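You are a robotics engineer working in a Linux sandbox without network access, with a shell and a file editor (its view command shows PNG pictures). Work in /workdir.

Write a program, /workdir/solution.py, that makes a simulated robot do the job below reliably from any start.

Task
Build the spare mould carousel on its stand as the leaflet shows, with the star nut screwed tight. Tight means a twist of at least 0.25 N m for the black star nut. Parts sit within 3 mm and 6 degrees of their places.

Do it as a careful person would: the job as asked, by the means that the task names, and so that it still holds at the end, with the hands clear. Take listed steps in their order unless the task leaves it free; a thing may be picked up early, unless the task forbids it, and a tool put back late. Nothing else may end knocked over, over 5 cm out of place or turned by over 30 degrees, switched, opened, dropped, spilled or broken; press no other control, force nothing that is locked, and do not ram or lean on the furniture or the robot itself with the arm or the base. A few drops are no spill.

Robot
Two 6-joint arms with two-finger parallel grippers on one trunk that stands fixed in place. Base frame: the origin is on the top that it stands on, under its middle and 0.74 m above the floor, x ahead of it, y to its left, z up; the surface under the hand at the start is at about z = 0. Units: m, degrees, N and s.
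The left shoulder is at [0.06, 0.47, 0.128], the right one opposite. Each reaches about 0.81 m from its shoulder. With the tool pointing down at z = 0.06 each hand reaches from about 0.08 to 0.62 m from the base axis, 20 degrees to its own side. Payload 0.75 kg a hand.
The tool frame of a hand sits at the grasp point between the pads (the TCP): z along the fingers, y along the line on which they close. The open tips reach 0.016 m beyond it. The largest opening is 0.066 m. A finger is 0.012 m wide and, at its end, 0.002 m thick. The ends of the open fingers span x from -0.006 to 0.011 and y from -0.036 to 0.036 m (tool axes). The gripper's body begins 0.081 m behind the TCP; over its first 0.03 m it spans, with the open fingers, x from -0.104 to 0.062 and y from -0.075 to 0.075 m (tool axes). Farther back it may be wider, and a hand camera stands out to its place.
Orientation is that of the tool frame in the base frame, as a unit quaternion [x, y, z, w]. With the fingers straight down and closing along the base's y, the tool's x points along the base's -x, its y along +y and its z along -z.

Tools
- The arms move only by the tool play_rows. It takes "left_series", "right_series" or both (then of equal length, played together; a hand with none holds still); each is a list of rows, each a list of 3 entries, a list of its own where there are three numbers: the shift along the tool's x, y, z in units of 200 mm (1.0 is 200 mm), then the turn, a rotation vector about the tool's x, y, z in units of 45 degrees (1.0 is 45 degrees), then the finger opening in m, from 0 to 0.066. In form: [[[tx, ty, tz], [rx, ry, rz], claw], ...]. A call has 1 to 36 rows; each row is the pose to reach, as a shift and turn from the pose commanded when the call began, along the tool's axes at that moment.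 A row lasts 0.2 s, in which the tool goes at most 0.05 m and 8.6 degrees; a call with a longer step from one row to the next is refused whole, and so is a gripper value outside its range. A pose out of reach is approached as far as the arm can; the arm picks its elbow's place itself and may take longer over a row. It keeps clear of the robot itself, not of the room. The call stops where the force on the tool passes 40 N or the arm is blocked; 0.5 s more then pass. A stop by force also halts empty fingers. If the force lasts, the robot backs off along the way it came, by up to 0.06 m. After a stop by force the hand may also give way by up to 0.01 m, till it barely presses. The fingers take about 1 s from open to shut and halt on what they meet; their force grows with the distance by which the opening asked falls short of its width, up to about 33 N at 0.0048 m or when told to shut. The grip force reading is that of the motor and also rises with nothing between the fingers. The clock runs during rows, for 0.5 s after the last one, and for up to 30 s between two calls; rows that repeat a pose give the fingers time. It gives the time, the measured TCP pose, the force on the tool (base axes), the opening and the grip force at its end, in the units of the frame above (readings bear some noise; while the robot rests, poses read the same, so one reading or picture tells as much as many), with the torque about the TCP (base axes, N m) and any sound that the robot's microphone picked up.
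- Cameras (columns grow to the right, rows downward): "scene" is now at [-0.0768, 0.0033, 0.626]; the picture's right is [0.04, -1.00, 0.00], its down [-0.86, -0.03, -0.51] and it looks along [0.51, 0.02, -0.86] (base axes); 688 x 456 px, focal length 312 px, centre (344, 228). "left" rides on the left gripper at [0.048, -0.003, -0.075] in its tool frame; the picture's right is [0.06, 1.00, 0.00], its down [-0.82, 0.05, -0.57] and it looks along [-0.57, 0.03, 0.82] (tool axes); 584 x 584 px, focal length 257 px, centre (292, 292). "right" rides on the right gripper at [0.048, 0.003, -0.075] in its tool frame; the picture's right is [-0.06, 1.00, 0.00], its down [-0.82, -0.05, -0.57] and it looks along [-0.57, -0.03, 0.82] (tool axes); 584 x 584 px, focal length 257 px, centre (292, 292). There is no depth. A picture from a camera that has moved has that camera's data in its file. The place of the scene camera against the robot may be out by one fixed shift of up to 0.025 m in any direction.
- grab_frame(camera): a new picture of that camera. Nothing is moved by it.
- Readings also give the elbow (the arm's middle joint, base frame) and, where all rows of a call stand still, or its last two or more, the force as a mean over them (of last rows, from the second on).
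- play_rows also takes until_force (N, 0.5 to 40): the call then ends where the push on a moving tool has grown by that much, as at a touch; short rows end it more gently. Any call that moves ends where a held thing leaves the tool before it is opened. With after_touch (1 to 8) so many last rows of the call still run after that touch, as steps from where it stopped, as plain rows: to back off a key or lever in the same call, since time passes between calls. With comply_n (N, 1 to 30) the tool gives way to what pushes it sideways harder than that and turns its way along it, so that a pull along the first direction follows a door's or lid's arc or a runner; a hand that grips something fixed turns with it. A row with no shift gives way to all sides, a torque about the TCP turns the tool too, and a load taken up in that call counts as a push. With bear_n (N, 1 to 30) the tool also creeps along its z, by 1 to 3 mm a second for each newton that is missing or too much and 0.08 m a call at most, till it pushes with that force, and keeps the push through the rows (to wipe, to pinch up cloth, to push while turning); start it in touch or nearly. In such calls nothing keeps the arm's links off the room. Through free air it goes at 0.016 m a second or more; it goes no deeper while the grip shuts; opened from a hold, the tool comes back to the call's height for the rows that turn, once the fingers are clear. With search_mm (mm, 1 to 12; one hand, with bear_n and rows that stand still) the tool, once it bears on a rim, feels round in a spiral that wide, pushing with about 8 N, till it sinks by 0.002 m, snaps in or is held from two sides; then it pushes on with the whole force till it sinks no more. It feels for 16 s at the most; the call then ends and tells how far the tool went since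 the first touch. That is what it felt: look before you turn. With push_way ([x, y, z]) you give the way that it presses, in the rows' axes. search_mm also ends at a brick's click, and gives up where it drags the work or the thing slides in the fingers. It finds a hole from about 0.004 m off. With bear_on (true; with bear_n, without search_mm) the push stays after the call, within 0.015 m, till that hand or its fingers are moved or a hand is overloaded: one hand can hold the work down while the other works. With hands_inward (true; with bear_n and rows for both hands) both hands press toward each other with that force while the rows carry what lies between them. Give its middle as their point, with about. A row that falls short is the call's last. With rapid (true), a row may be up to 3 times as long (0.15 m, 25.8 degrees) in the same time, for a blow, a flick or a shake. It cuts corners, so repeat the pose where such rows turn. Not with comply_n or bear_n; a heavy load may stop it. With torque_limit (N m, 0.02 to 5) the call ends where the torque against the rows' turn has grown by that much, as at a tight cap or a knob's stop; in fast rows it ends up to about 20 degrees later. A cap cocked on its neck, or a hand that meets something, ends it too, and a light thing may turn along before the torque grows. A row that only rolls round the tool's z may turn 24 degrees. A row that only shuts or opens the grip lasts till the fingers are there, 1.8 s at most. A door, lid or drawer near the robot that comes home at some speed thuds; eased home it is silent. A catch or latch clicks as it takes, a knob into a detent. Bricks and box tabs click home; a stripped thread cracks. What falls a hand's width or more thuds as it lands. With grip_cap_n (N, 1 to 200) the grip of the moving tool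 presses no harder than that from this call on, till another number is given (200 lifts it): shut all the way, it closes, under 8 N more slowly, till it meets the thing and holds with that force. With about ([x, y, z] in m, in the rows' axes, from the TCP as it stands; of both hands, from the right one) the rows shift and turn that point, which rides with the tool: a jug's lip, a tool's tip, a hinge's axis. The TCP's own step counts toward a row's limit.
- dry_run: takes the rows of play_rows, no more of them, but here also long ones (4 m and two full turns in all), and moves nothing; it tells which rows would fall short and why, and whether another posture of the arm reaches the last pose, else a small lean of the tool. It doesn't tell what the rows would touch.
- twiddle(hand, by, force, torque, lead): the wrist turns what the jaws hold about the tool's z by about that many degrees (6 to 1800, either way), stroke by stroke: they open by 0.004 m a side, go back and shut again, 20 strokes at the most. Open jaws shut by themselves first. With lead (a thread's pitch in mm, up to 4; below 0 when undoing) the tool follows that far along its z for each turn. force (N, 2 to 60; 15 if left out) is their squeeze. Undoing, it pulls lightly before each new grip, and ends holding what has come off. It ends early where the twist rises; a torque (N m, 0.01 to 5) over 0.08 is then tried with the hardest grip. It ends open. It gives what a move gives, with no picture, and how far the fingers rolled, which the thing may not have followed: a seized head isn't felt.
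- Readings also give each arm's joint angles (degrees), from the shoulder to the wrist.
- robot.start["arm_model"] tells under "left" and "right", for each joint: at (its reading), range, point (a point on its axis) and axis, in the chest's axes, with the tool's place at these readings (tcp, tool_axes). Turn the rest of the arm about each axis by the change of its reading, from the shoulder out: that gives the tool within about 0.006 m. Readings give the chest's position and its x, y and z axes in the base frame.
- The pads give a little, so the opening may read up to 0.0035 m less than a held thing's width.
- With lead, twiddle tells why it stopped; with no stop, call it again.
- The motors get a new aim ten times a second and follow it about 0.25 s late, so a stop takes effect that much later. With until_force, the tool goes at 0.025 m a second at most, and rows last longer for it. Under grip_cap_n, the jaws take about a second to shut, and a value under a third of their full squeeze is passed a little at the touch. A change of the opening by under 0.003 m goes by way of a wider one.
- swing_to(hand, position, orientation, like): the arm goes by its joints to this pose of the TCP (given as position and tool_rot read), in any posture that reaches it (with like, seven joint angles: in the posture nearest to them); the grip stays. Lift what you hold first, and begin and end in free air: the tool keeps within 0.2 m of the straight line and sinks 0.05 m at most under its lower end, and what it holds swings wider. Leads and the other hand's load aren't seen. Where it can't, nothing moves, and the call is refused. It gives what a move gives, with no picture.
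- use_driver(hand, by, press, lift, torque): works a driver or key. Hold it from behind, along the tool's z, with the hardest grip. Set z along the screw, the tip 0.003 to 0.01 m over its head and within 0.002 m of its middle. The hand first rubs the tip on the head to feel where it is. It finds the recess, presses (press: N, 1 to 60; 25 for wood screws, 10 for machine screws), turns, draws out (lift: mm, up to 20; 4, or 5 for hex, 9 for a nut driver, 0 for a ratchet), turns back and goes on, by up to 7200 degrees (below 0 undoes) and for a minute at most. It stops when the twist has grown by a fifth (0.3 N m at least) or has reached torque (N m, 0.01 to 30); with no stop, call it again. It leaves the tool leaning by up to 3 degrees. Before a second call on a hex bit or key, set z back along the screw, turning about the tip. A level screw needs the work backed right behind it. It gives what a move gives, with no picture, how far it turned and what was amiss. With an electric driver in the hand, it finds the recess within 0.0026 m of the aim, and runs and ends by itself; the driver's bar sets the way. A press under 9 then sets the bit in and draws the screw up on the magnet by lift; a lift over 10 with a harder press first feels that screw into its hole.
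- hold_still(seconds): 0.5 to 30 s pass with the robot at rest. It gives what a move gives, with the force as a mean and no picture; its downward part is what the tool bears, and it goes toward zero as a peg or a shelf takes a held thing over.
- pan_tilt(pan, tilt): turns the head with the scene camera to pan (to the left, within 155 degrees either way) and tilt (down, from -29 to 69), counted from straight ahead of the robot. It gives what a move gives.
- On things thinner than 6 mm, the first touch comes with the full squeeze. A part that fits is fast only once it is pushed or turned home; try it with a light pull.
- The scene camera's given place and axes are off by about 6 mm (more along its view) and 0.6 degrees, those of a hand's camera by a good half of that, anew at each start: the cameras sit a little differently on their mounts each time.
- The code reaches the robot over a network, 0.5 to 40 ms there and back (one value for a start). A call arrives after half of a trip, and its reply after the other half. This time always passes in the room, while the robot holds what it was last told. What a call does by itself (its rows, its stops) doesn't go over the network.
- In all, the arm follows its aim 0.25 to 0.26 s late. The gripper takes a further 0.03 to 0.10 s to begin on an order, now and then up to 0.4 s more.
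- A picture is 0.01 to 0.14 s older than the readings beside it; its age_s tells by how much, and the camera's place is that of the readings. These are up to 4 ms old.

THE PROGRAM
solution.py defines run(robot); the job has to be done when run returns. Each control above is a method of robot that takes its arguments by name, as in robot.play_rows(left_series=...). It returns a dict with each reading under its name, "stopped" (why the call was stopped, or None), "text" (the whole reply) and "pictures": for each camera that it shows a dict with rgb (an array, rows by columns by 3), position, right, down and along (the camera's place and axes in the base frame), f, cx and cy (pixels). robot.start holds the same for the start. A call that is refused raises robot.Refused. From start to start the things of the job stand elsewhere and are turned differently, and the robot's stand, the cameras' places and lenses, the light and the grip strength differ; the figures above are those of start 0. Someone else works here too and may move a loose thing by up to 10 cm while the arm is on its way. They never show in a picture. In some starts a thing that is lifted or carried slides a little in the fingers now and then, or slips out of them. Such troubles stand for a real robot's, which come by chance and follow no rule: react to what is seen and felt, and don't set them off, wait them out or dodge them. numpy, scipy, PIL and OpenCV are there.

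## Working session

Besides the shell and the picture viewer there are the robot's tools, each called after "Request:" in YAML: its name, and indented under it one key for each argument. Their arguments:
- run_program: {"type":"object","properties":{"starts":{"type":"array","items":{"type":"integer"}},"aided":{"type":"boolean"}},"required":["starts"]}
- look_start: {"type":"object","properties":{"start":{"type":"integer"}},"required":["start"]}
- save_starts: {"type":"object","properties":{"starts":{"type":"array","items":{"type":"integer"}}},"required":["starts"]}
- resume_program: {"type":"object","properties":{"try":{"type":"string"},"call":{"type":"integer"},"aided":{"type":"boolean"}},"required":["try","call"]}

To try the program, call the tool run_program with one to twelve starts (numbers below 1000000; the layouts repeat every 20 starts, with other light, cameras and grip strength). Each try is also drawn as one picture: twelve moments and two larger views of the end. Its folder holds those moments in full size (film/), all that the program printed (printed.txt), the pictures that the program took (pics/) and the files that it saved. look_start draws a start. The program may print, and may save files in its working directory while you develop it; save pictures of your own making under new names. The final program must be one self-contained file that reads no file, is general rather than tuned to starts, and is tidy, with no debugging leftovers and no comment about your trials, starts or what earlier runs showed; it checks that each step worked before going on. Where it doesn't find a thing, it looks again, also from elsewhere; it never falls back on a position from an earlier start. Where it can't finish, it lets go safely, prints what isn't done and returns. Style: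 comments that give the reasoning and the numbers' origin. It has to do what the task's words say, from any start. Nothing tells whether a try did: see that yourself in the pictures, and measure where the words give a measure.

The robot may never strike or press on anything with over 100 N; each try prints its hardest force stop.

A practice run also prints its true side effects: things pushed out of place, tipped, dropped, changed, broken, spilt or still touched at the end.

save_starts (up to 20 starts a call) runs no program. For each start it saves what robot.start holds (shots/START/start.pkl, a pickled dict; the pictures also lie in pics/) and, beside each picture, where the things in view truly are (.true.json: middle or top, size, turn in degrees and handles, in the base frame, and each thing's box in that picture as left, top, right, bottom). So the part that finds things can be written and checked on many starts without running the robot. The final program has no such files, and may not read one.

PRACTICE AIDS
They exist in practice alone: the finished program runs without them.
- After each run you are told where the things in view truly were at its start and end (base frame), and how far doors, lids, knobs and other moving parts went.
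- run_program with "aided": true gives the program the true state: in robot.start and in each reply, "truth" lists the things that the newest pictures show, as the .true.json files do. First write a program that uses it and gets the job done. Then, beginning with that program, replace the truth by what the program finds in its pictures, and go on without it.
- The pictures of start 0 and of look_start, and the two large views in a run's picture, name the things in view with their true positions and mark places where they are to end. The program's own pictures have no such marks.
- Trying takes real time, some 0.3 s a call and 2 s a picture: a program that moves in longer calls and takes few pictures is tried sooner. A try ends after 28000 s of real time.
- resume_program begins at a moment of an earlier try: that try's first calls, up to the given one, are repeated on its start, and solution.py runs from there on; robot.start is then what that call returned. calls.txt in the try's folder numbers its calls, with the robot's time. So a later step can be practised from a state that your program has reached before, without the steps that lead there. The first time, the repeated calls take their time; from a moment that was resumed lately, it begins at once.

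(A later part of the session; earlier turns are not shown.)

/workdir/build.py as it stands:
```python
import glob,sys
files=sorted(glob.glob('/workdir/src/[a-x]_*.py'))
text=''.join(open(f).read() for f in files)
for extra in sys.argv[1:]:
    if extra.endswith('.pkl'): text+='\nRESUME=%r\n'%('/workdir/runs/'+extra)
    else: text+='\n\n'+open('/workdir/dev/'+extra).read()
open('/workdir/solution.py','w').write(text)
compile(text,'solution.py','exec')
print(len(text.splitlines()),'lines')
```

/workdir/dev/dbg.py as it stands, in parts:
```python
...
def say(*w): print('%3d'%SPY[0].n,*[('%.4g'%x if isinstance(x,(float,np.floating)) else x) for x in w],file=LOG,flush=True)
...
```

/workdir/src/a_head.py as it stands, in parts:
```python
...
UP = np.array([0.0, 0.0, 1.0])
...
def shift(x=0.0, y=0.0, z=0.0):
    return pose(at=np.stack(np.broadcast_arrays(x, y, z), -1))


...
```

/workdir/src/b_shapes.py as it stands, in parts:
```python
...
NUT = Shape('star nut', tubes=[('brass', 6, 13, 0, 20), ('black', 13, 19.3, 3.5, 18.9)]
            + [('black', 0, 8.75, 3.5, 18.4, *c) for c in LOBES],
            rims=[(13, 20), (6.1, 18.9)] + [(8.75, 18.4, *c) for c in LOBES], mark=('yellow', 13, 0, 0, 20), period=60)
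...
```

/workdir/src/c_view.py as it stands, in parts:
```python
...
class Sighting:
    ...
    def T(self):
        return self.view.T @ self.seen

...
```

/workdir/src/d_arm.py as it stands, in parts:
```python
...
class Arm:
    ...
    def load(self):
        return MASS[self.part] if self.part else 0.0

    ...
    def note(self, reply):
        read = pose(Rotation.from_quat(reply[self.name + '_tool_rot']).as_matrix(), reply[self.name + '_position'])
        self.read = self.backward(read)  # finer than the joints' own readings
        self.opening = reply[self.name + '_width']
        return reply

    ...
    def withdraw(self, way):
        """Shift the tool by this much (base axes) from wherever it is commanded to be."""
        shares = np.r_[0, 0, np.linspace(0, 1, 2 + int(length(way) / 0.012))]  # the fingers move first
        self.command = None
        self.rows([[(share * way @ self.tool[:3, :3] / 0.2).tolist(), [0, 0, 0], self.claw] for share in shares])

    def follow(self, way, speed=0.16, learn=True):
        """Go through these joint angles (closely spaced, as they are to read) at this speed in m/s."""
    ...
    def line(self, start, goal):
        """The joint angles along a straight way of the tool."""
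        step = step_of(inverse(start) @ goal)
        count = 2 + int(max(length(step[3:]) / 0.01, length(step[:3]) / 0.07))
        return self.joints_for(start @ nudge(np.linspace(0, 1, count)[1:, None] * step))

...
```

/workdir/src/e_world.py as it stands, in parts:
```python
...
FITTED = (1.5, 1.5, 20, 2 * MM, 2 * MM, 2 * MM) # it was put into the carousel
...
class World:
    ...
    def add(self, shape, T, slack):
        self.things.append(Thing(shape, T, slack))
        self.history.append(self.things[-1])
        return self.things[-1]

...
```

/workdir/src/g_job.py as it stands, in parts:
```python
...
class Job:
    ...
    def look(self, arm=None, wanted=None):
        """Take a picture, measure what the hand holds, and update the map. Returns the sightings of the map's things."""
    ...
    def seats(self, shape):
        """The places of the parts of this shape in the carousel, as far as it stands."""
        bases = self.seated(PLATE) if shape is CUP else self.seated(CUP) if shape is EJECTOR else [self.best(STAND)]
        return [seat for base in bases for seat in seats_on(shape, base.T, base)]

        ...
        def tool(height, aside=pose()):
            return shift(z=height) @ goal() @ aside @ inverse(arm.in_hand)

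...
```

View /workdir/view/a.png

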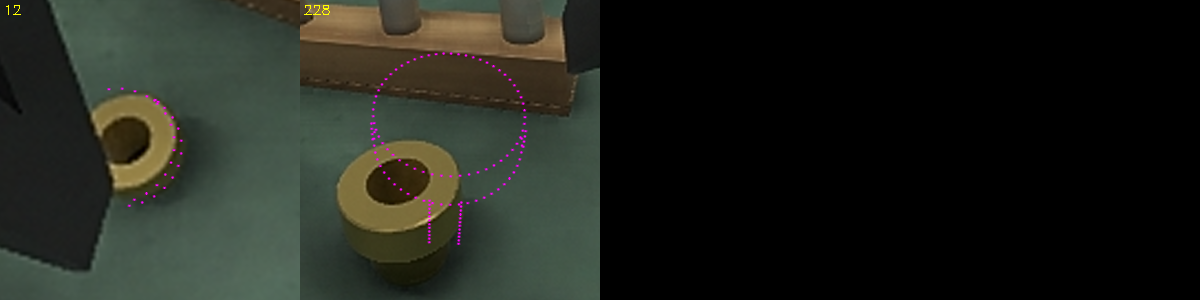

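Request:
resume_program:
  try: "012_start20"
  call: 315
  aided: true

```text
start 20: the program ran to its end; ended at 1702 s after 291 calls; force stops 0; side effects: none; picture: runs/013_start20/film.png
truly, at the start (base frame, m): brass thrust ring middle [0.493, 0.387, 0.005], turned -124.0 degrees; index plate middle [0.172, 0.246, 0.019], turned 10.0 degrees; nylon cup mould middle [0.415, -0.02, 0.024], turned -173.0 degrees; brass ejector middle [0.109, 0.003, 0.011], turned 154.0 degrees; nylon cup mould middle [0.197, -0.148, 0.024], turned -14.0 degrees; brass ejector middle [0.582, -0.287, 0.011], turned -127.0 degrees; nylon cup mould middle [0.317, -0.121, 0.024], turned -174.0 degrees; brass ejector middle [0.112, -0.179, 0.011], turned -26.0 degrees; nylon cup mould middle [0.301, -0.214, 0.024], turned 164.0 degrees; brass ejector middle [0.489, -0.252, 0.011], turned -92.0 degrees; nylon cup mould middle [0.194, 0.016, 0.024], turned 98.0 degrees; brass ejector middle [0.15, -0.276, 0.011], turned 138.0 degrees; blue clamp bell middle [0.433, -0.167, 0.025], turned 120.0 degrees; black star nut middle [0.383, 0.156, 0.01], turned -58.0 degrees; carousel leaflet middle [0.615, 0.04, 0.133], turned -91.0 degrees; guide pillar middle [0.42, 0.455, 0.066], turned -90.0 degrees
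truly, at the end (base frame, m): index plate middle [0.32, 0.05, 0.079], turned -18.0 degrees; nylon cup mould middle [0.34, -0.013, 0.084], turned -138.0 degrees; brass ejector middle [0.266, 0.012, 0.057], turned 83.0 degrees; nylon cup mould middle [0.267, 0.012, 0.084], turned 22.0 degrees; brass ejector middle [0.339, -0.013, 0.057], turned 114.0 degrees; nylon cup mould middle [0.341, 0.113, 0.084], turned -118.0 degrees; brass ejector middle [0.268, 0.089, 0.057], turned 85.0 degrees; nylon cup mould middle [0.267, 0.089, 0.084], turned 147.0 degrees; brass ejector middle [0.342, 0.112, 0.057], turned 144.0 degrees; nylon cup mould middle [0.386, 0.05, 0.084], turned -83.0 degrees; blue clamp bell middle [0.32, 0.05, 0.098], turned 116.0 degrees; black star nut middle [0.32, 0.05, 0.141], turned 158.0 degrees; guide pillar middle [0.42, 0.455, 0.066], turned -90.0 degrees; guide pillar middle [0.42, 0.505, 0.066], turned -90.0 degrees; brass guide bush middle [0.337, 0.47, 0.013], turned -90.0 degrees; blue die spring middle [0.337, 0.54, 0.025], turned -90.0 degrees
```

```bash
cd /workdir/runs/013_start20; grep -v "look" log.txt | cut -c1-420 | head -90
```

```text
320 PLAN ejector [ 0.4  -0.12  0.01] right tilt 77 cost 2.447 [ 0.14 -0.21  0.  ]
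324 pick ejector moved [ 0.27 -0.13  0.84] room 0.9253
327 at [-0.24 -0.14 -0.41]
328 grip 0.0317
331 held 0.6639 (0.66, 0.63, array([ 0.37,  1.91, -0.04, -2.44,  0.19, -0.03]))
333 sinks -0.5 [-0.25 -0.28  0.14]
336 placed True [-3.17 -0.93  0.49 -0.45  1.36 -1.39]
336 PLAN ejector [ 0.14 -0.18  0.01] right tilt 35 cost 2.984 final
338 pick ejector moved [-1.    0.78 -2.87] room 1.035
340 at [-0.28  0.01 -0.85]
341 grip 0.0314
344 held 0.6094 (0.94, 0.56, array([-0.64, -0.28,  0.34,  0.37, -0.92, -3.63]))
348 sinks 42 [-0.04  1.13 42.81]
349 sinks 37 [-0.12  0.91 38.31]
352 placed True [-0.16  0.1   6.27  0.22  0.32 -0.12]
352 PLAN clamp bell [ 0.44 -0.17  0.02] right tilt 30 cost 3.284 final
354 pick clamp bell moved [-0.05  0.14 -0.16] room 2.066
359 at [-1.41  0.28 -0.28]
360 grip 0.0533
363 held 0.8755 (0.88, 0.88, array([ 0.38, -0.08, -0.01,  0.19, -0.15,  0.43]))
365 sinks 25.3 [-0.33  0.95 25.67]
366 sinks -1 [ 1.4   2.54 13.83]
368 held 0.8395 (0.84, 0.88, array([-4.07,  1.44, -0.11, -1.13, -3.33,  0.6 ]))
370 sinks -1 [0.31 0.33 0.83]
373 placed True [ 0.03  0.   -0.63  0.03 -0.04  0.26]
373 PLAN star nut [0.36 0.3  0.01] left tilt 0 cost 1.483 final
376 pick star nut moved [ 0.13 -0.28  0.02] room 1.275
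378 at [ 0.44  0.13 -0.21]
379 grip 0.0457
382 held 0.9005 (0.9, 0.93, array([ 0.24, -0.03, -0.09, -0.15, -0.12, -0.53]))
385    >> play_rows {'bear_n': 5} None | left joints allow a turn about the tool's z of: [160.0, -180.0]
385 nut [-0.27 -0.14 10.46] 0.0457
386    >> twiddle {'hand': 'left', 'by': 360, 'force': 15, 'torque': 0.5, 'lead': 1.5} the force on the tool changed by as much as was asked; the commanded pose is now the measured one | stopped: the force on the tool changed by as much as was asked; the commanded pose is now the measured one / fingers rolled: 140.0 / strokes: 2
386 nut [-0.68  1.21 51.42] 0.0655
390 PLAN star nut [0.32 0.05 0.14] left tilt 0 cost 3.027 final
394 pick star nut moved [ 0.76 -0.75  3.31] room 1.567
396 at [ 0.1   0.23 -0.85]
397 grip 0.0451
398    >> play_rows {} stopped in row 8 (left hand): the held thing left the tool; the commanded pose is now the measured one | left joints allow a turn about the tool's z of: [150.0, -190.0] / stopped in row 8 (left hand): the held thing left the tool; the commanded pose is now the measured one
398 TROUBLE the star nut has slipped out of the fingers
399 SEARCH [('star nut', 0)]
437 TROUBLE no star nut is in sight
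437 SEARCH [('star nut', 0)]
479 TROUBLE no star nut is in sight
479 SEARCH [('star nut', 0)]
521 TROUBLE no star nut is in sight
521 SEARCH [('star nut', 0)]
563 TROUBLE no star nut is in sight
563 SEARCH [('star nut', 0)]
605 TROUBLE no star nut is in sight
606 [-0.19 -0.03  0.24 -0.3  -0.78  3.66  0.    0.02  0.01 -0.25 -0.02  0.  ] [ 0.01 -0.26 -0.02 -0.02 -0.1  -0.05] [0.1  0.57 0.43 0.11 0.21 0.12]
606 [-0.05 -0.07  0.11  0.79 -1.42  0.05  0.    0.01 -0.03 -0.04 -0.07  0.  ] [-0.09 -0.38  0.31  0.04 -0.31  0.31] [0.15 0.64 0.31 0.12 0.16 0.09]
606 cpu 162.9 time 1702
```

View /workdir/runs/013_start20/film.png

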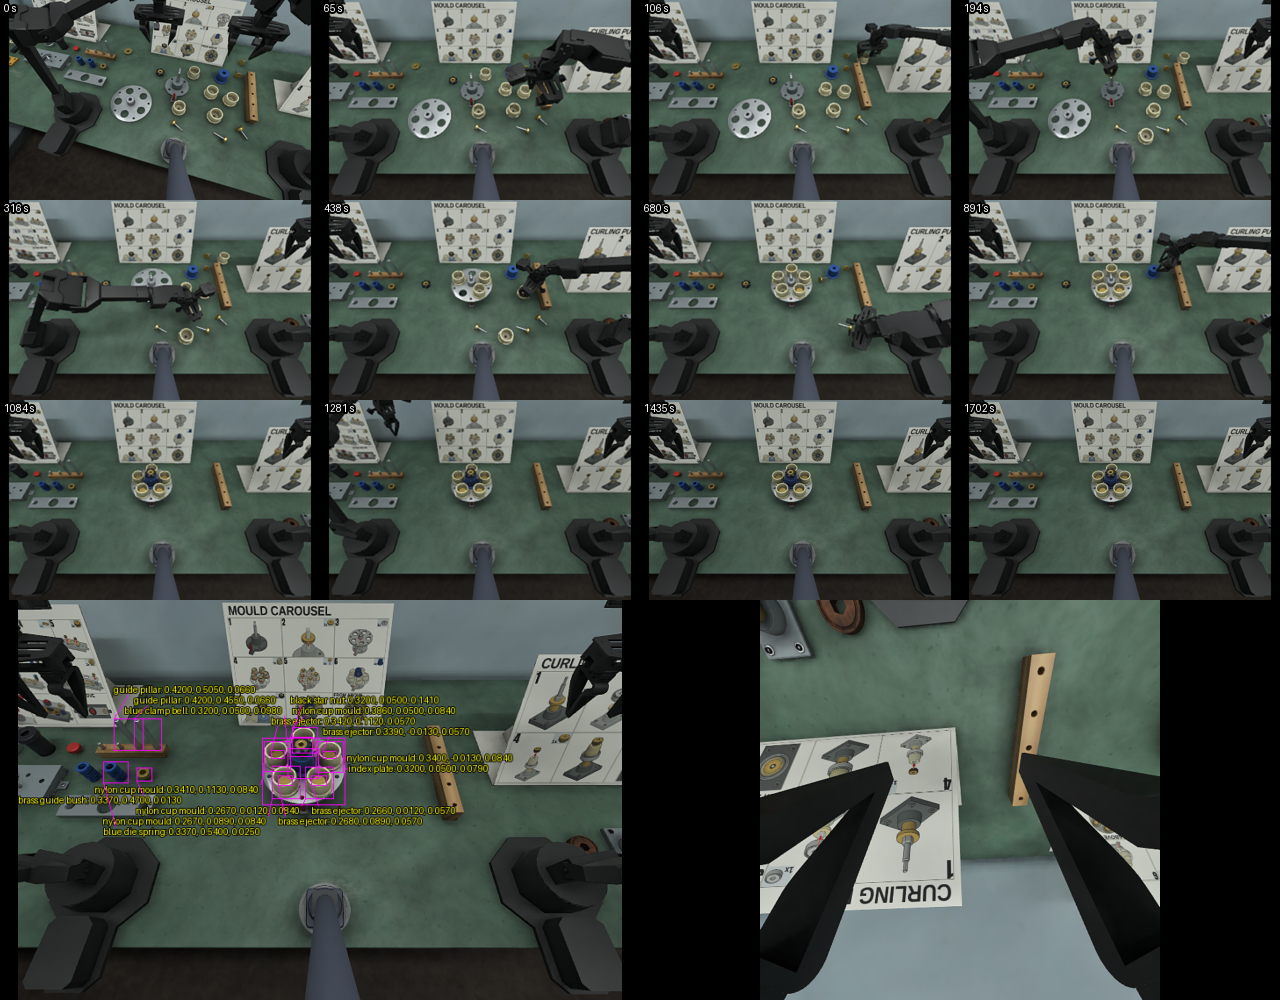

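```bash
cd /workdir/runs/013_start20; ls s3*; head -5 calls.txt; sed -n '68,76p' calls.txt; grep -n "^38[3-9]" calls.txt; python3 - <<'EOF'
import pickle
c=pickle.load(open('calls.pkl','rb'))
for k in (68,69,70,71,74):
    n,a,r=c[k]; print(k+316,n,r.get('time_s'),[r.get('left_'+x) for x in('position','wrist_force','torque','width','joint angles')],[(t['centre'],t['yaw'],t['tilt']) for t in r.get('truth',[]) if 'nut' in t['name']])
print(c[70][2]['text'][:200], c[70][2].keys())
EOF
```

```text
s315.pkl
s320.pkl
s336.pkl
s352.pkl
s373.pkl
s384mouth.pkl
s390.pkl
s399.pkl
1 1.3 s swing_to
2 5.0 s play_rows
3 5.8 s swing_to
4 9.5 s play_rows
5 10.7 s pan_tilt
68 184.7 s play_rows
69 186.0 s play_rows
70 188.4 s play_rows
71 194.4 s play_rows
72 194.4 s grab_frame
73 198.2 s play_rows
74 198.2 s grab_frame
75 202.4 s play_rows
76 203.9 s play_rows
383:383 954.3 s play_rows
384:384 955.9 s play_rows
385:385 958.0 s play_rows
386:386 983.8 s twiddle
387:387 983.9 s grab_frame
388:388 986.2 s play_rows
389:389 986.2 s grab_frame
384 play_rows 955.9 [[0.3209, 0.0528, 0.1681], [2.3, -3.2, 0.8], [0.14, 0.14, -0.02], 0.0457, [57.7, 28.0, 0.0, 61.5, 0.6, 90.9, -13.4]] [([0.32, 0.05, 0.154], -68.0, 0)]
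385 play_rows 958.0 [[0.3205, 0.0524, 0.1567], [2.9, -3.6, 6.4], [0.2, -0.02, -0.01], 0.0457, [57.8, 27.6, 0.0, 64.3, 0.6, 88.0, -13.5]] [([0.32, 0.05, 0.142], -67.0, 0)]
386 twiddle 983.8 [[0.3198, 0.054, 0.1976], [-5.2, 8.2, -6.1], [-0.29, -0.08, 0.04], 0.0655, [57.8, 28.0, 0.0, 55.8, 0.5, 96.6, -175.2]] [([0.32, 0.05, 0.141], 153.0, 0)]
387 grab_frame None [None, None, None, None, None] [([0.32, 0.05, 0.141], 153.0, 0)]
390 play_rows 990.2 [[0.32, 0.0551, 0.2858], [-3.1, 4.4, -1.7], [-0.29, -0.12, 0.01], 0.0655, [57.7, 41.2, 0.0, 14.1, 0.6, 124.5, -175.0]] [([0.32, 0.05, 0.141], 153.0, 0)]
time_s: 983.8
left_position: [0.3198, 0.054, 0.1976]
left_tool_rot: [0.895, -0.446, -0.005, 0.002]
left_wrist_force: [-5.2, 8.2, -6.1]
left_torque: [-0.29, -0.08, 0.04]
left_width: 0.0655
left_grasp_f dict_keys(['stopped', 'text', 'time_s', 'left_position', 'left_tool_rot', 'left_wrist_force', 'left_torque', 'left_width', 'left_grasp_force', 'left_joint angles', 'left_elbow', 'right_position', 'right_tool_rot', 'right_wrist_force', 'right_torque', 'right_width', 'right_grasp_force', 'right_joint angles', 'right_elbow', 'chest position', 'chest axes', 'head pan, tilt', 'fingers rolled', 'strokes', 'truth'])
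```

```bash
cd /workdir; cat > dev/x2.py <<'EOF'
def EXPERIMENT(job):
    arm=job.out; R=job.robot; seat=job.seats(NUT)[0]; held=arm.in_hand; n=arm.name
    def rep(tag,r):
        arm.note(r); say(tag,'nut',((arm.tool@held)[:3,3]-seat.T[:3,3])*1e3,'j6 %.1f'%arm.read[5],'F',r[n+'_wrist_force'],'M',r[n+'_torque'],'w',arm.opening,[(t['centre'][2],t['yaw']) for t in r.get('truth',[]) if 'nut' in t['name']],'t',r['time_s'])
    def roll(deg,step,claw,**o):
        c=int(np.ceil(abs(deg)/step)); return R.play_rows(**{n+'_series':[[[0,0,0],[0,0,deg*(k+1)/c/45],claw] for k in range(c)]},**o)
    def grip(claw,dz=0): return R.play_rows(**{n+'_series':[[[0,0,dz/.2],[0,0,0],claw]]*2})
    rep('down',arm.follow(arm.line(arm.tool,shift(z=-.018)@arm.tool),speed=.03,learn=False))
    deg=120
    for k in range(12):
        r=roll(deg,15,0,torque_limit=.2); rep('stroke',r)
        if r['stopped']: break
        rep('open',grip(.058,.0015*deg/360)); deg=300
        r=roll(-deg,22,.058); rep('shut',grip(0))
    rep('still',R.hold_still(seconds=1))
    if arm.read[5]*arm.side>100:
        rep('open',grip(.058)); r=roll(-120,22,.058); rep('shut',grip(0))
    for k in range(14):
        r=roll(2,2,0); rep('step',r)
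        if abs(r[n+'_torque'][2])>.7: break
    rep('still',R.hold_still(seconds=1))
    rep('open',grip(.06)); arm.part=None; arm.claw=.06; arm.withdraw(.05*UP); job.world.add(NUT,seat.T,FITTED); job.look(arm)
EOF
python3 build.py dbg.py x2.py 013_start20/s384mouth.pkl
```

```text
1917 lines
```

Request:
resume_program:
  try: "013_start20"
  call: 384
  aided: true

```text
start 20: the program ran to its end; ended at 1057 s after 52 calls; force stops 0; side effects: none; picture: runs/014_start20/film.png
truly, at the start (base frame, m): brass thrust ring middle [0.493, 0.387, 0.005], turned -124.0 degrees; index plate middle [0.172, 0.246, 0.019], turned 10.0 degrees; nylon cup mould middle [0.415, -0.02, 0.024], turned -173.0 degrees; brass ejector middle [0.109, 0.003, 0.011], turned 154.0 degrees; nylon cup mould middle [0.197, -0.148, 0.024], turned -14.0 degrees; brass ejector middle [0.582, -0.287, 0.011], turned -127.0 degrees; nylon cup mould middle [0.317, -0.121, 0.024], turned -174.0 degrees; brass ejector middle [0.112, -0.179, 0.011], turned -26.0 degrees; nylon cup mould middle [0.301, -0.214, 0.024], turned 164.0 degrees; brass ejector middle [0.489, -0.252, 0.011], turned -92.0 degrees; nylon cup mould middle [0.194, 0.016, 0.024], turned 98.0 degrees; brass ejector middle [0.15, -0.276, 0.011], turned 138.0 degrees; blue clamp bell middle [0.433, -0.167, 0.025], turned 120.0 degrees; black star nut middle [0.383, 0.156, 0.01], turned -58.0 degrees; carousel leaflet middle [0.615, 0.04, 0.133], turned -91.0 degrees; guide pillar middle [0.42, 0.455, 0.066], turned -90.0 degrees
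truly, at the end (base frame, m): index plate middle [0.32, 0.05, 0.078], turned -19.0 degrees; nylon cup mould middle [0.34, -0.012, 0.084], turned -138.0 degrees; brass ejector middle [0.266, 0.012, 0.057], turned 83.0 degrees; nylon cup mould middle [0.267, 0.012, 0.084], turned 22.0 degrees; brass ejector middle [0.393, -0.121, 0.011], turned -157.0 degrees; nylon cup mould middle [0.341, 0.113, 0.084], turned -119.0 degrees; brass ejector middle [0.268, 0.089, 0.057], turned 85.0 degrees; nylon cup mould middle [0.267, 0.089, 0.083], turned 147.0 degrees; brass ejector middle [0.342, 0.113, 0.057], turned 144.0 degrees; nylon cup mould middle [0.386, 0.05, 0.084], turned -83.0 degrees; brass ejector middle [0.386, 0.05, 0.057], turned 153.0 degrees; blue clamp bell middle [0.32, 0.05, 0.098], turned 114.0 degrees; black star nut middle [0.32, 0.05, 0.133], turned -115.0 degrees; carousel leaflet middle [0.615, 0.04, 0.133], turned -91.0 degrees; curling punch leaflet middle [0.404, -0.65, 0.133], turned -90.0 degrees; worn curling die middle [0.135, -0.585, 0.008], turned -78.0 degrees
```

```bash
cd /workdir/runs/014_start20; cut -c1-200 log.txt | grep -v "None |"
```

```text
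385 down nut [ 0.28 -1.51 11.38] j6 -13.5 F [2.6, -4.7, 5.7] M [0.27, 0.07, -0.05] w 0.0453 [(0.142, -68.0)] t 961.2
386 stroke nut [-1.13 -0.45 10.88] j6 -132.9 F [-7.0, 9.0, -2.3] M [-0.51, -0.02, 0.03] w 0.0453 [(0.142, 173.0)] t 963.3
387 open nut [-0.04 -0.41 10.78] j6 -133.1 F [-3.6, 4.4, -0.2] M [0.18, 0.23, -0.01] w 0.0585 [(0.141, 172.0)] t 964.5
389 shut nut [ 0.27 -1.37 10.59] j6 166.5 F [0.3, -2.2, 2.2] M [0.21, -0.04, -0.05] w 0.0449 [(0.141, 173.0)] t 969.1
390 stroke nut [ 0.91 -0.6   9.18] j6 -132.8 F [-5.1, 7.1, -0.3] M [0.2, 0.21, 0.05] w 0.0449 [(0.14, -128.0)] t 973.7
391 open nut [ 1.   -0.74  9.19] j6 -133.4 F [-5.6, 8.2, -1.5] M [0.06, -0.01, 0.0] w 0.0588 [(0.14, -128.0)] t 974.6
393 shut nut [ 0.67 -1.96  8.19] j6 166.8 F [-0.2, 1.0, 0.4] M [-0.1, -0.12, 0.04] w 0.0445 [(0.14, -127.0)] t 979.6
394 stroke nut [ 1.5  -0.73  7.39] j6 -132.7 F [-3.3, 4.5, 0.2] M [0.3, 0.24, 0.04] w 0.0445 [(0.139, -66.0)] t 984.2
395 open nut [ 1.5  -0.83  7.38] j6 -133.0 F [-0.4, 0.2, 1.1] M [0.15, -0.01, 0.04] w 0.0586 [(0.139, -66.0)] t 985.1
397 shut nut [ 0.36 -1.9   7.08] j6 166.6 F [-0.6, 0.6, -0.6] M [0.0, -0.04, 0.0] w 0.0453 [(0.139, -65.0)] t 990.1
398 stroke nut [ 1.06 -0.58  6.28] j6 -132.9 F [-0.7, 2.3, -0.4] M [0.25, 0.23, 0.08] w 0.0453 [(0.138, -4.0)] t 994.6
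399 open nut [ 1.16 -0.58  6.18] j6 -133.4 F [-0.8, -0.1, 1.6] M [0.08, -0.02, 0.0] w 0.0586 [(0.138, -4.0)] t 995.6
401 shut nut [ 0.42 -1.67  5.88] j6 166.6 F [-3.9, 7.7, 0.8] M [-0.22, -0.2, -0.02] w 0.0448 [(0.138, -4.0)] t 1000
402 stroke nut [ 0.66 -0.43  4.58] j6 -132.8 F [-0.2, 0.2, 0.9] M [0.3, 0.17, 0.04] w 0.045 [(0.137, 57.0)] t 1005
403 open nut [ 1.75 -0.39  4.68] j6 -133.1 F [-0.9, 0.2, 1.0] M [0.19, 0.23, -0.01] w 0.058 [(0.137, 56.0)] t 1006
405 shut nut [ 0.65 -1.78  3.98] j6 166.6 F [0.3, -0.3, 0.2] M [0.02, -0.06, -0.03] w 0.0449 [(0.137, 57.0)] t 1011
406 stroke nut [ 1.25 -0.76  3.38] j6 -132.8 F [-2.5, 5.0, 0.3] M [0.16, 0.31, 0.03] w 0.0449 [(0.135, 117.0)] t 1015
407 open nut [ 1.8  -0.32  3.28] j6 -133.1 F [-0.2, 0.5, 0.2] M [0.09, 0.21, -0.02] w 0.059 [(0.135, 117.0)] t 1016
409 shut nut [ 0.55 -1.97  2.88] j6 166.6 F [-0.5, -0.8, 0.2] M [0.09, -0.11, -0.04] w 0.045 [(0.135, 117.0)] t 1021
410 stroke nut [ 1.55 -0.65  2.18] j6 -132.8 F [-1.0, -1.2, -0.4] M [0.28, 0.27, 0.05] w 0.045 [(0.134, 179.0)] t 1026
411 open nut [ 1.45 -0.55  2.18] j6 -133.3 F [-1.8, 2.4, -1.0] M [-0.09, -0.15, 0.03] w 0.0579 [(0.134, 179.0)] t 1027
413 shut nut [ 0.08 -1.22  1.97] j6 166.6 F [1.3, -1.4, 2.3] M [0.0, 0.35, 0.0] w 0.0452 [(0.134, 179.0)] t 1031
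414    >> play_rows {'torque_limit': 0.2} stopped in row 20 (left hand): the torque grew by the amount asked; the commanded pose is now the measured one | left joints allow a turn about the tool's z o
414 stroke nut [ 0.24 -0.15  0.97] j6 -104.1 F [-1.8, 3.1, 0.2] M [-0.33, -0.27, -0.25] w 0.0452 [(0.133, -92.0)] t 1036
415 still nut [ 0.24 -0.15  0.97] j6 -103.7 F [-1.4, 2.0, -0.1] M [-0.28, -0.19, -0.23] w 0.0452 [(0.133, -91.0)] t 1037
416 open nut [0.13 0.05 1.07] j6 -102.4 F [-2.1, 3.1, -1.2] M [-0.25, -0.15, -0.04] w 0.0584 [(0.133, -91.0)] t 1038
418 shut nut [-0.68 -0.1   1.35] j6 17.4 F [-4.3, 6.3, -0.5] M [-0.5, 0.09, 0.04] w 0.0448 [(0.133, -91.0)] t 1042
419 step nut [-0.68 -0.1   1.25] j6 17.4 F [0.3, -0.9, 2.4] M [-0.01, 0.28, 0.26] w 0.0448 [(0.133, -91.0)] t 1043
420 step nut [-0.64 -0.11  1.25] j6 16.1 F [-0.3, -1.7, 1.5] M [-0.14, 0.3, 0.35] w 0.0448 [(0.133, -93.0)] t 1043
421 step nut [-0.65 -0.1   1.25] j6 14.1 F [-0.4, -0.8, 1.2] M [-0.19, 0.3, 0.38] w 0.0448 [(0.133, -95.0)] t 1044
422 step nut [-0.65  0.    1.25] j6 12.5 F [-0.1, -0.7, 0.6] M [-0.14, 0.25, 0.36] w 0.0448 [(0.133, -96.0)] t 1045
423 step nut [-0.66  0.01  1.25] j6 10.4 F [-0.7, -0.1, 0.7] M [-0.17, 0.29, 0.42] w 0.0448 [(0.133, -98.0)] t 1046
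424 step nut [-0.66  0.02  1.25] j6 8.6 F [-1.0, -0.8, 1.1] M [-0.13, 0.31, 0.48] w 0.0448 [(0.133, -100.0)] t 1046
425 step nut [-0.67  0.02  1.25] j6 6.8 F [-2.4, 2.0, 0.4] M [-0.3, 0.15, 0.43] w 0.0448 [(0.133, -102.0)] t 1047
426 step nut [-0.67  0.03  1.25] j6 4.8 F [-2.1, 2.2, 0.3] M [-0.3, 0.2, 0.48] w 0.0448 [(0.133, -104.0)] t 1048
427 step nut [-0.58  0.04  1.25] j6 3.0 F [-5.8, 8.2, 0.4] M [-0.38, 0.06, 0.54] w 0.0448 [(0.133, -105.0)] t 1049
428 step nut [-0.58  0.04  1.25] j6 1.2 F [-2.1, 1.4, 0.3] M [-0.2, 0.17, 0.55] w 0.0448 [(0.133, -107.0)] t 1049
429 step nut [-0.54  0.03  1.25] j6 -0.9 F [-5.8, 8.3, -0.7] M [-0.34, 0.1, 0.59] w 0.0448 [(0.133, -109.0)] t 1050
430 step nut [-0.55  0.13  1.25] j6 -2.7 F [-6.0, 8.4, -0.8] M [-0.32, 0.06, 0.6] w 0.0448 [(0.133, -111.0)] t 1051
431 step nut [-0.61  0.12  1.25] j6 -4.4 F [-6.7, 8.2, 0.0] M [-0.33, 0.05, 0.61] w 0.0448 [(0.133, -113.0)] t 1052
432 step nut [-0.61  0.13  1.25] j6 -6.3 F [1.8, -4.8, 5.8] M [0.42, 0.15, 0.68] w 0.0448 [(0.133, -115.0)] t 1052
433 still nut [-0.55  0.15  1.24] j6 -6.7 F [2.5, -4.9, 5.8] M [0.33, 0.3, 0.55] w 0.0448 [(0.133, -115.0)] t 1054
434 open nut [-0.06  0.36  1.25] j6 -10.2 F [-0.4, 1.4, 0.2] M [0.02, 0.15, 0.01] w 0.0596 [(0.133, -115.0)] t 1055
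436   look left step [ 0.   -0.01  0.01 -0.27 -0.17  0.11] mo9/1 mo9/1 mo9/1 mo9/1 mo9/2 ej10/1 ej10/1 ej9/2 ej9/3 be9/1 nu9/0 | map 16
436 [-0.15 -0.07  0.38 -0.31 -0.83  3.67  0.    0.02 -0.02 -0.19  0.16  0.  ] [ 0.11 -0.21  0.2  -0.09 -0.25  0.02] [0.1  0.61 0.45 0.11 0.21 0.09]
436 [-0.03 -0.1   0.17  0.79 -1.41  0.07  0.    0.01 -0.04 -0.04 -0.02  0.  ] [-0.01 -0.39  0.19 -0.15 -0.37  0.13] [0.15 0.7  0.3  0.1  0.15 0.08]
436 cpu 2.339 time 1057
```

```bash
cd /workdir; ls; wc -l src/*; cat src/a_head.py src/b_shapes.py
```

```text
build.py
dev
pics
runs
shots
solution.py
src
start0
view
  115 src/a_head.py
  170 src/b_shapes.py
  300 src/c_view.py
  204 src/d_arm.py
  321 src/e_world.py
  186 src/f_plan.py
  533 src/g_job.py
 1829 total
"""Build the mould carousel on its stand, in the order of the leaflet.

    thrust ring on the post -> index plate on the post, one small hole on the red pin -> five cup moulds in the
    plate -> five ejectors in the cups, stem down -> clamp bell on the post -> star nut, screwed tight

The arms are soft and their readings are off by millimetres and degrees, so the work is led by the hand cameras:
  * Every part is a body of revolution of known size. Its outline is fitted to the edges in a picture.
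  * The same sightings calibrate the arms' joints and the cameras' mounts.
  * Grasps and ways are searched for reach and clearance among the parts and whatever else stands on the bench.
  * Each part is measured again in the fingers before it is set, and looked at after it is let go.

Units are m, degrees and N, unless a name or a comment says mm. Poses are 4 x 4 matrices in the robot's base frame.
"""
import cv2
import numpy as np
from scipy import ndimage, sparse
from scipy.spatial.transform import Rotation

MM = 1e-3
UP = np.array([0.0, 0.0, 1.0])


class Trouble(Exception):
    """A step did not work out; the caller may try it another way."""


# ---------------------------------------------------------------------------------------------------------------------
# Poses
# ---------------------------------------------------------------------------------------------------------------------

def pose(rot=None, at=None):
    """A pose, or a stack of poses, from rotation matrices and places."""
    rot = np.eye(3) if rot is None else np.asarray(rot, float)
    at = np.zeros(3) if at is None else np.asarray(at, float)
    out = np.zeros(np.broadcast_shapes(rot.shape[:-2], at.shape[:-1]) + (4, 4))
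    out[..., :3, :3], out[..., :3, 3], out[..., 3, 3] = rot, at, 1
    return out


def shift(x=0.0, y=0.0, z=0.0):
    return pose(at=np.stack(np.broadcast_arrays(x, y, z), -1))


def turn(axis, degrees):
    """The turn about 'x', 'y' or 'z' as a pose, or a stack of them."""
    a = np.radians(degrees)
    k = 'xyz'.index(axis)
    i, j = (k + 1) % 3, (k + 2) % 3
    out = np.zeros(np.shape(a) + (4, 4))
    out[..., k, k] = out[..., 3, 3] = 1
    out[..., i, i] = out[..., j, j] = np.cos(a)
    out[..., j, i], out[..., i, j] = np.sin(a), -np.sin(a)
    return out


def inverse(T):
    back = np.swapaxes(T[..., :3, :3], -1, -2)
    return pose(back, -(back @ T[..., :3, 3:])[..., 0])


def pointing(yaw=0.0, pitch=0.0):
    """The tool's turn with the fingers down, tipped by pitch towards the heading yaw; its camera looks that way too."""
    return turn('z', yaw) @ turn('y', 180 - np.asarray(pitch))


def carry(T, points):
    """The points (n x 3) as a pose, or each of a stack of poses, places them."""
    return points @ np.swapaxes(T[..., :3, :3], -1, -2) + T[..., None, :3, 3]


def nudge(step):
    """The pose of a small step: a rotation vector (radians), then a shift."""
    return pose(Rotation.from_rotvec(step[..., :3]).as_matrix(), step[..., 3:])


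def step_of(T):
    return np.concatenate([Rotation.from_matrix(T[..., :3, :3]).as_rotvec(), T[..., :3, 3]], -1)


def length(v):
    return np.linalg.norm(v, axis=-1)


def angle(a, b):
    return np.degrees(np.arctan2(length(np.cross(a, b)), np.sum(a * b, -1)))


def heading(v):
    return np.degrees(np.arctan2(v[..., 1], v[..., 0]))


def wrap(degrees, period=360):
    return (degrees + period / 2) % period - period / 2


def circle(radius, count, z=0.0, first=0.0):
    a = np.radians(first + 360 * np.arange(count) / count)
    return np.stack([radius * np.cos(a), radius * np.sin(a), np.full(count, z)], 1)


def lattice(*axes):
    return np.stack(np.meshgrid(*axes, indexing='ij'), -1).reshape(-1, len(axes))


def span(reach, step):
    """Even steps from -reach to reach, with 0 among them."""
    n = int(round(reach / step))
    return np.arange(-n, n + 1) * step


def aligned(T, axis):
    """The pose turned the shortest way till its z lies along the axis."""
    across = np.cross(T[:3, 2], axis)
    rot = Rotation.from_rotvec(across / max(length(across), 1e-12) * np.radians(angle(T[:3, 2], axis)))
    return pose(rot.as_matrix() @ T[:3, :3], T[:3, 3])


# ---------------------------------------------------------------------------------------------------------------------
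# The shapes of the things. Their sizes (mm) were measured by fitting these models to close pictures from many sides.
# ---------------------------------------------------------------------------------------------------------------------

class Shape:
    """A thing made of tubes along its z, with z = 0 at the end that faces down in the finished carousel.

    tubes: (colour, inner radius, outer radius, bottom, top[, x, y])   its matter
    rims:  (radius, z[, x, y])                                         circles that show as edges
    walls: (radius, bottom, top[, x, y])                               cylinders whose sides show as edges
    holes: (radius, x, y)                                              holes through all the tubes
    mark:  (colour, radius, x, y, z)                                   a patch of colour by which it is found
    rests: the ways in which it may lie on the bench, each as a stack of poses all round
    period: the turn after which it looks the same, 0 for a round thing
    shade: how far edges of brightness count beside edges of colour; highlights make false ones on polished metal
    """

    def __init__(self, name, tubes, rims, mark, walls=(), holes=(), rests=(), upright=True, period=0, shade=1.0):
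        def table(rows, width):
            return np.array([tuple(r) + (0,) * (width - len(r)) for r in rows], float).reshape(-1, width) * MM

        self.name, self.period, self.shade = name, period, shade
        self.mark = mark[0], mark[1] * MM, np.array(mark[2:]) * MM
        self.rests = [turn('z', np.arange(0, period or 1, 6))] * upright + list(rests)
        self.tubes = table([t[1:] for t in tubes], 6)
        self.rims, self.walls, self.holes = table(rims, 4), table(walls, 5), table(holes, 3)
        self.height = self.tubes[:, 3].max()
        self.radius = (self.tubes[:, 1] + length(self.tubes[:, 4:])).max()
        self.middle = np.array([0, 0, self.height / 2])
        self.reach = np.hypot(self.radius, self.height / 2)
        skin, colours = [], []
        for (colour, *_), (inner, outer, low, high, x, y) in zip(tubes, self.tubes):
            rings = [(inner + (outer - inner) * k, z) for k in (0.3, 0.7) for z in (low, high)]
            rings += [(outer, z) for z in np.linspace(low, high, int((high - low) / 0.01) + 3)[1:-1]]
            points = np.vstack([circle(r, 6 + int(r / 0.003), z) + [x, y, 0] for r, z in rings])
            points = points[(self.distance(points) > -0.3 * MM) & ~self.in_hole(points, -2 * MM)]
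            skin.append(points)
            colours += [colour] * len(points)
        self.skin, self.colours = np.vstack(skin), np.array(colours)
        self.hull = np.vstack([circle(r, 8 + int(r / 0.002), z) + [x, y, 0] for _, r, low, high, x, y in self.tubes
                               for z in np.linspace(low, high, int((high - low) / 0.012) + 2)])
        self.blocks = np.array([np.vstack([circle(r, 20, z) + [x, y, 0] for z in (low, high)])
                                for _, r, low, high, x, y in self.tubes])

    def in_hole(self, points, margin=0.0):
        return (length(points[:, None, :2] - self.holes[:, 1:]) < self.holes[:, 0] - margin).any(1)

    def distance(self, points):
        """From each point to the thing, below 0 inside it."""
        out = np.inf
        for inner, outer, low, high, x, y in self.tubes:
            r = np.hypot(points[..., 0] - x, points[..., 1] - y)
            across = np.maximum(r - outer, inner - r) if inner else r - outer
            along = np.maximum(low - points[..., 2], points[..., 2] - high)
            out = np.minimum(out, np.hypot(np.maximum(across, 0), np.maximum(along, 0))
                             + np.minimum(np.maximum(across, along), 0))
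        return out

    def hides(self, points, eye, margin=0.4 * MM):
        """Which points lie behind the thing, seen from the eye. The margin keeps its own edges in sight."""
        ray = eye - points
        rise = np.where(abs(ray[:, 2]) < 1e-9, 1e-9, ray[:, 2])
        hidden = np.zeros(len(points), bool)
        for inner, outer, low, high, x, y in self.tubes:
            a, b = np.sort(np.clip([(low + margin - points[:, 2]) / rise, (high - margin - points[:, 2]) / rise], 0, 1), 0)
            foot, run = points[:, :2] - [x, y], ray[:, :2]
            nearest = np.clip(-(foot * run).sum(1) / ((run * run).sum(1) + 1e-12), a, b)
            ra, rb, rn = (length(foot + t[:, None] * run) for t in (a, b, nearest))
            hit = (b > a) & (rn < outer - margin) & (np.maximum(ra, rb) > inner + (margin if inner else 0))
            if len(self.holes):
                hit &= ~(self.in_hole(points + a[:, None] * ray, -margin) & self.in_hole(points + b[:, None] * ray, -margin))
            hidden |= hit
        return hidden

    def outline(self, eye, pitch):
        """Points on its edges, about a pitch apart, and the edges' directions there; hidden ones are among them."""
        points, ways = [], []
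        for r, z, x, y in self.rims:
            ring = circle(1, int(np.clip(2 * np.pi * r / pitch, 10, 150)))
            points.append(ring * r + [x, y, z])
            ways.append(np.cross(UP, ring))
        for r, low, high, x, y in self.walls:
            n = int(np.clip((high - low) / pitch, 2, 40))
            aside = np.arccos(min(1, r / max(np.hypot(eye[0] - x, eye[1] - y), 1e-9)))
            for a in np.arctan2(eye[1] - y, eye[0] - x) + np.array([aside, -aside]):
                points.append(lattice([x + r * np.cos(a)], [y + r * np.sin(a)], low + (high - low) * (np.arange(n) + 0.5) / n))
                ways.append(np.tile(UP, (n, 1)))
        return np.vstack(points), np.vstack(ways)


class Bar:
    """A box that stands on the bench. It answers to the same questions as a Shape."""
    period, shade = 180, 0.5

    def __init__(self, name, colour, size):
        self.name, self.rests = name, [turn('z', np.arange(0, 180, 4))]
        self.half = np.array(size) * MM / 2
        self.height, self.radius, self.middle = 2 * self.half[2], length(self.half[:2]), self.half * UP
        self.reach, self.mark = length(self.half), (colour, self.half[0], self.middle)
        self.skin = lattice(np.linspace(-0.95, 0.95, 24), [-0.6, 0.6], [1]) * self.half + self.middle
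        self.colours = np.array([colour] * len(self.skin))
        self.hull = lattice(np.linspace(-1, 1, 24), [-1, 1], [-1, 1]) * self.half + self.middle
        self.blocks = np.array([self.hull[4 * k:4 * k + 8] for k in range(23)])

    def distance(self, points):
        out = abs(points - self.middle) - self.half
        return length(np.maximum(out, 0)) + np.minimum(out.max(-1), 0)

    def hides(self, points, eye, margin=0.4 * MM):
        ray = eye - points
        ray = np.where(abs(ray) < 1e-9, 1e-9, ray)
        a, b = np.sort([(self.middle + s * (self.half - margin) - points) / ray for s in (-1, 1)], 0)
        return np.maximum(a.max(1), 0) < np.minimum(b.min(1), 1)

    def outline(self, eye, pitch):
        points, ways = [], []
        for k in range(3):
            n = int(np.clip(2 * self.half[k] / pitch, 3, 50))
            axes = [(2 * np.arange(n) + 1) / n - 1 if i == k else [-1, 1] for i in range(3)]
            points.append(lattice(*axes) * self.half + self.middle)
            ways.append(np.tile(np.eye(3)[k], (4 * n, 1)))
        return np.vstack(points), np.vstack(ways)


def lying(tilt, height, lift):
    """Resting poses all round: the axis leans by tilt, and its point at this height is lift (mm) over the bench."""
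    return shift(z=lift * MM) @ turn('z', np.arange(0, 360, 15)) @ turn('y', tilt) @ shift(z=-height * MM)


def overturned(height):
    return shift(z=np.array([height * MM])) @ turn('y', 180)


CUP_SEATS = circle(66.2, 5)[:, :2]            # the plate's large holes
PIN_SEATS = circle(85.4, 5, first=36)[:, :2]  # its small holes; the stand's pin is as far from the post, on its -x
PIN = tuple(PIN_SEATS[2])
LOBES = circle(15.35, 6)[:, :2]

STAND = Shape('stand',
              tubes=[('grey', 0, 61.5, 0, 11), ('grey', 0, 27.8, 11, 49.6), ('grey', 0, 8, 49.6, 117), ('', 0, 4.8, 117, 142),
                     ('red', 0, 6.9, 10, 57.2, *PIN), ('red', 0, 3.9, 57, 73, *PIN), ('', 0, 13, 0, 11, *PIN),
                     ('', 0, 13, 0, 11, -68, 0)],
              rims=[(62, 0), (62, 8.9), (27.9, 11.9), (25.8, 49.8), (8, 50.2), (8, 117), (4, 142), (6.9, 57.2, *PIN),
                    (6.9, 11.5, *PIN)],
              walls=[(27.9, 12, 49), (8, 50, 117), (4.8, 122, 141), (6.9, 12, 57, *PIN), (3.9, 57, 68, *PIN)],
              mark=('red', 9, *PIN, 40), period=360)
RING = Shape('thrust ring', tubes=[('brass', 8.4, 24.7, 0, 10)], rims=[(24.7, 10), (9.5, 10), (24.8, 0.3), (8.45, 1.3)],
             mark=('yellow', 25, 0, 0, 8), shade=0.5)
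PLATE = Shape('index plate', tubes=[('grey', 8, 100, 0, 6.9), ('grey', 8, 20, 6.9, 37)],
              rims=[(99.9, 6.9), (18.05, 37), (8.3, 37), (20, 6.9)] + [(19.5, 6.9, *c) for c in CUP_SEATS]
              + [(5.8, 6.9, *c) for c in PIN_SEATS],
              walls=[(20, 7, 36)], holes=[(19.5, *c) for c in CUP_SEATS] + [(5.8, *c) for c in PIN_SEATS],
              mark=('grey', 100, 0, 0, 7), period=72)
CUP = Shape('cup mould', tubes=[('cream', 4, 18, 0, 7), ('cream', 4, 33, 7.3, 12.5), ('cream', 4, 27.7, 12.5, 17),
                                ('cream', 23.1, 27.7, 17, 47)],
            rims=[(27.1, 47), (23.1, 47), (33, 12.5), (33, 7.5), (17.8, 17), (6.9, 17), (18, 0)],
            walls=[(28, 13, 46)], mark=('cream', 33, 0, 0, 24), rests=[overturned(47), lying(99, 23.5, 31)])
EJECTOR = Shape('ejector', tubes=[('steel', 0, 3.9, 0, 51), ('brass', 0, 16.2, 51, 60)],
                rims=[(15.9, 60), (16.2, 50.9)], walls=[(16.4, 52, 59), (3.9, 5, 51)], mark=('yellow', 14, 0, 0, 55.5),
                rests=[lying(76.3, 55.5, 16.8), lying(90, 55.5, 16.2), lying(17, 55.5, 53), overturned(60)],
                upright=False, shade=0.1)
BELL = Shape('clamp bell', tubes=[('blue', 21, 36.6, 0, 5.3), ('blue', 21, 27, 5.3, 38), ('blue', 8.4, 27, 38, 49.6)],
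             rims=[(27, 49.6), (8.4, 49.6), (36.6, 5.3), (36.6, 0), (27, 5.3), (21, 0)], walls=[(27, 5.3, 49.6)],
             mark=('blue', 33, 0, 0, 25), rests=[overturned(49.6), lying(102, 25, 31.5)])
NUT = Shape('star nut', tubes=[('brass', 6, 13, 0, 20), ('black', 13, 19.3, 3.5, 18.9)]
            + [('black', 0, 8.75, 3.5, 18.4, *c) for c in LOBES],
            rims=[(13, 20), (6.1, 18.9)] + [(8.75, 18.4, *c) for c in LOBES], mark=('yellow', 13, 0, 0, 20), period=60)
RACK = Bar('rack', 'wood', (272, 34, 44))
```

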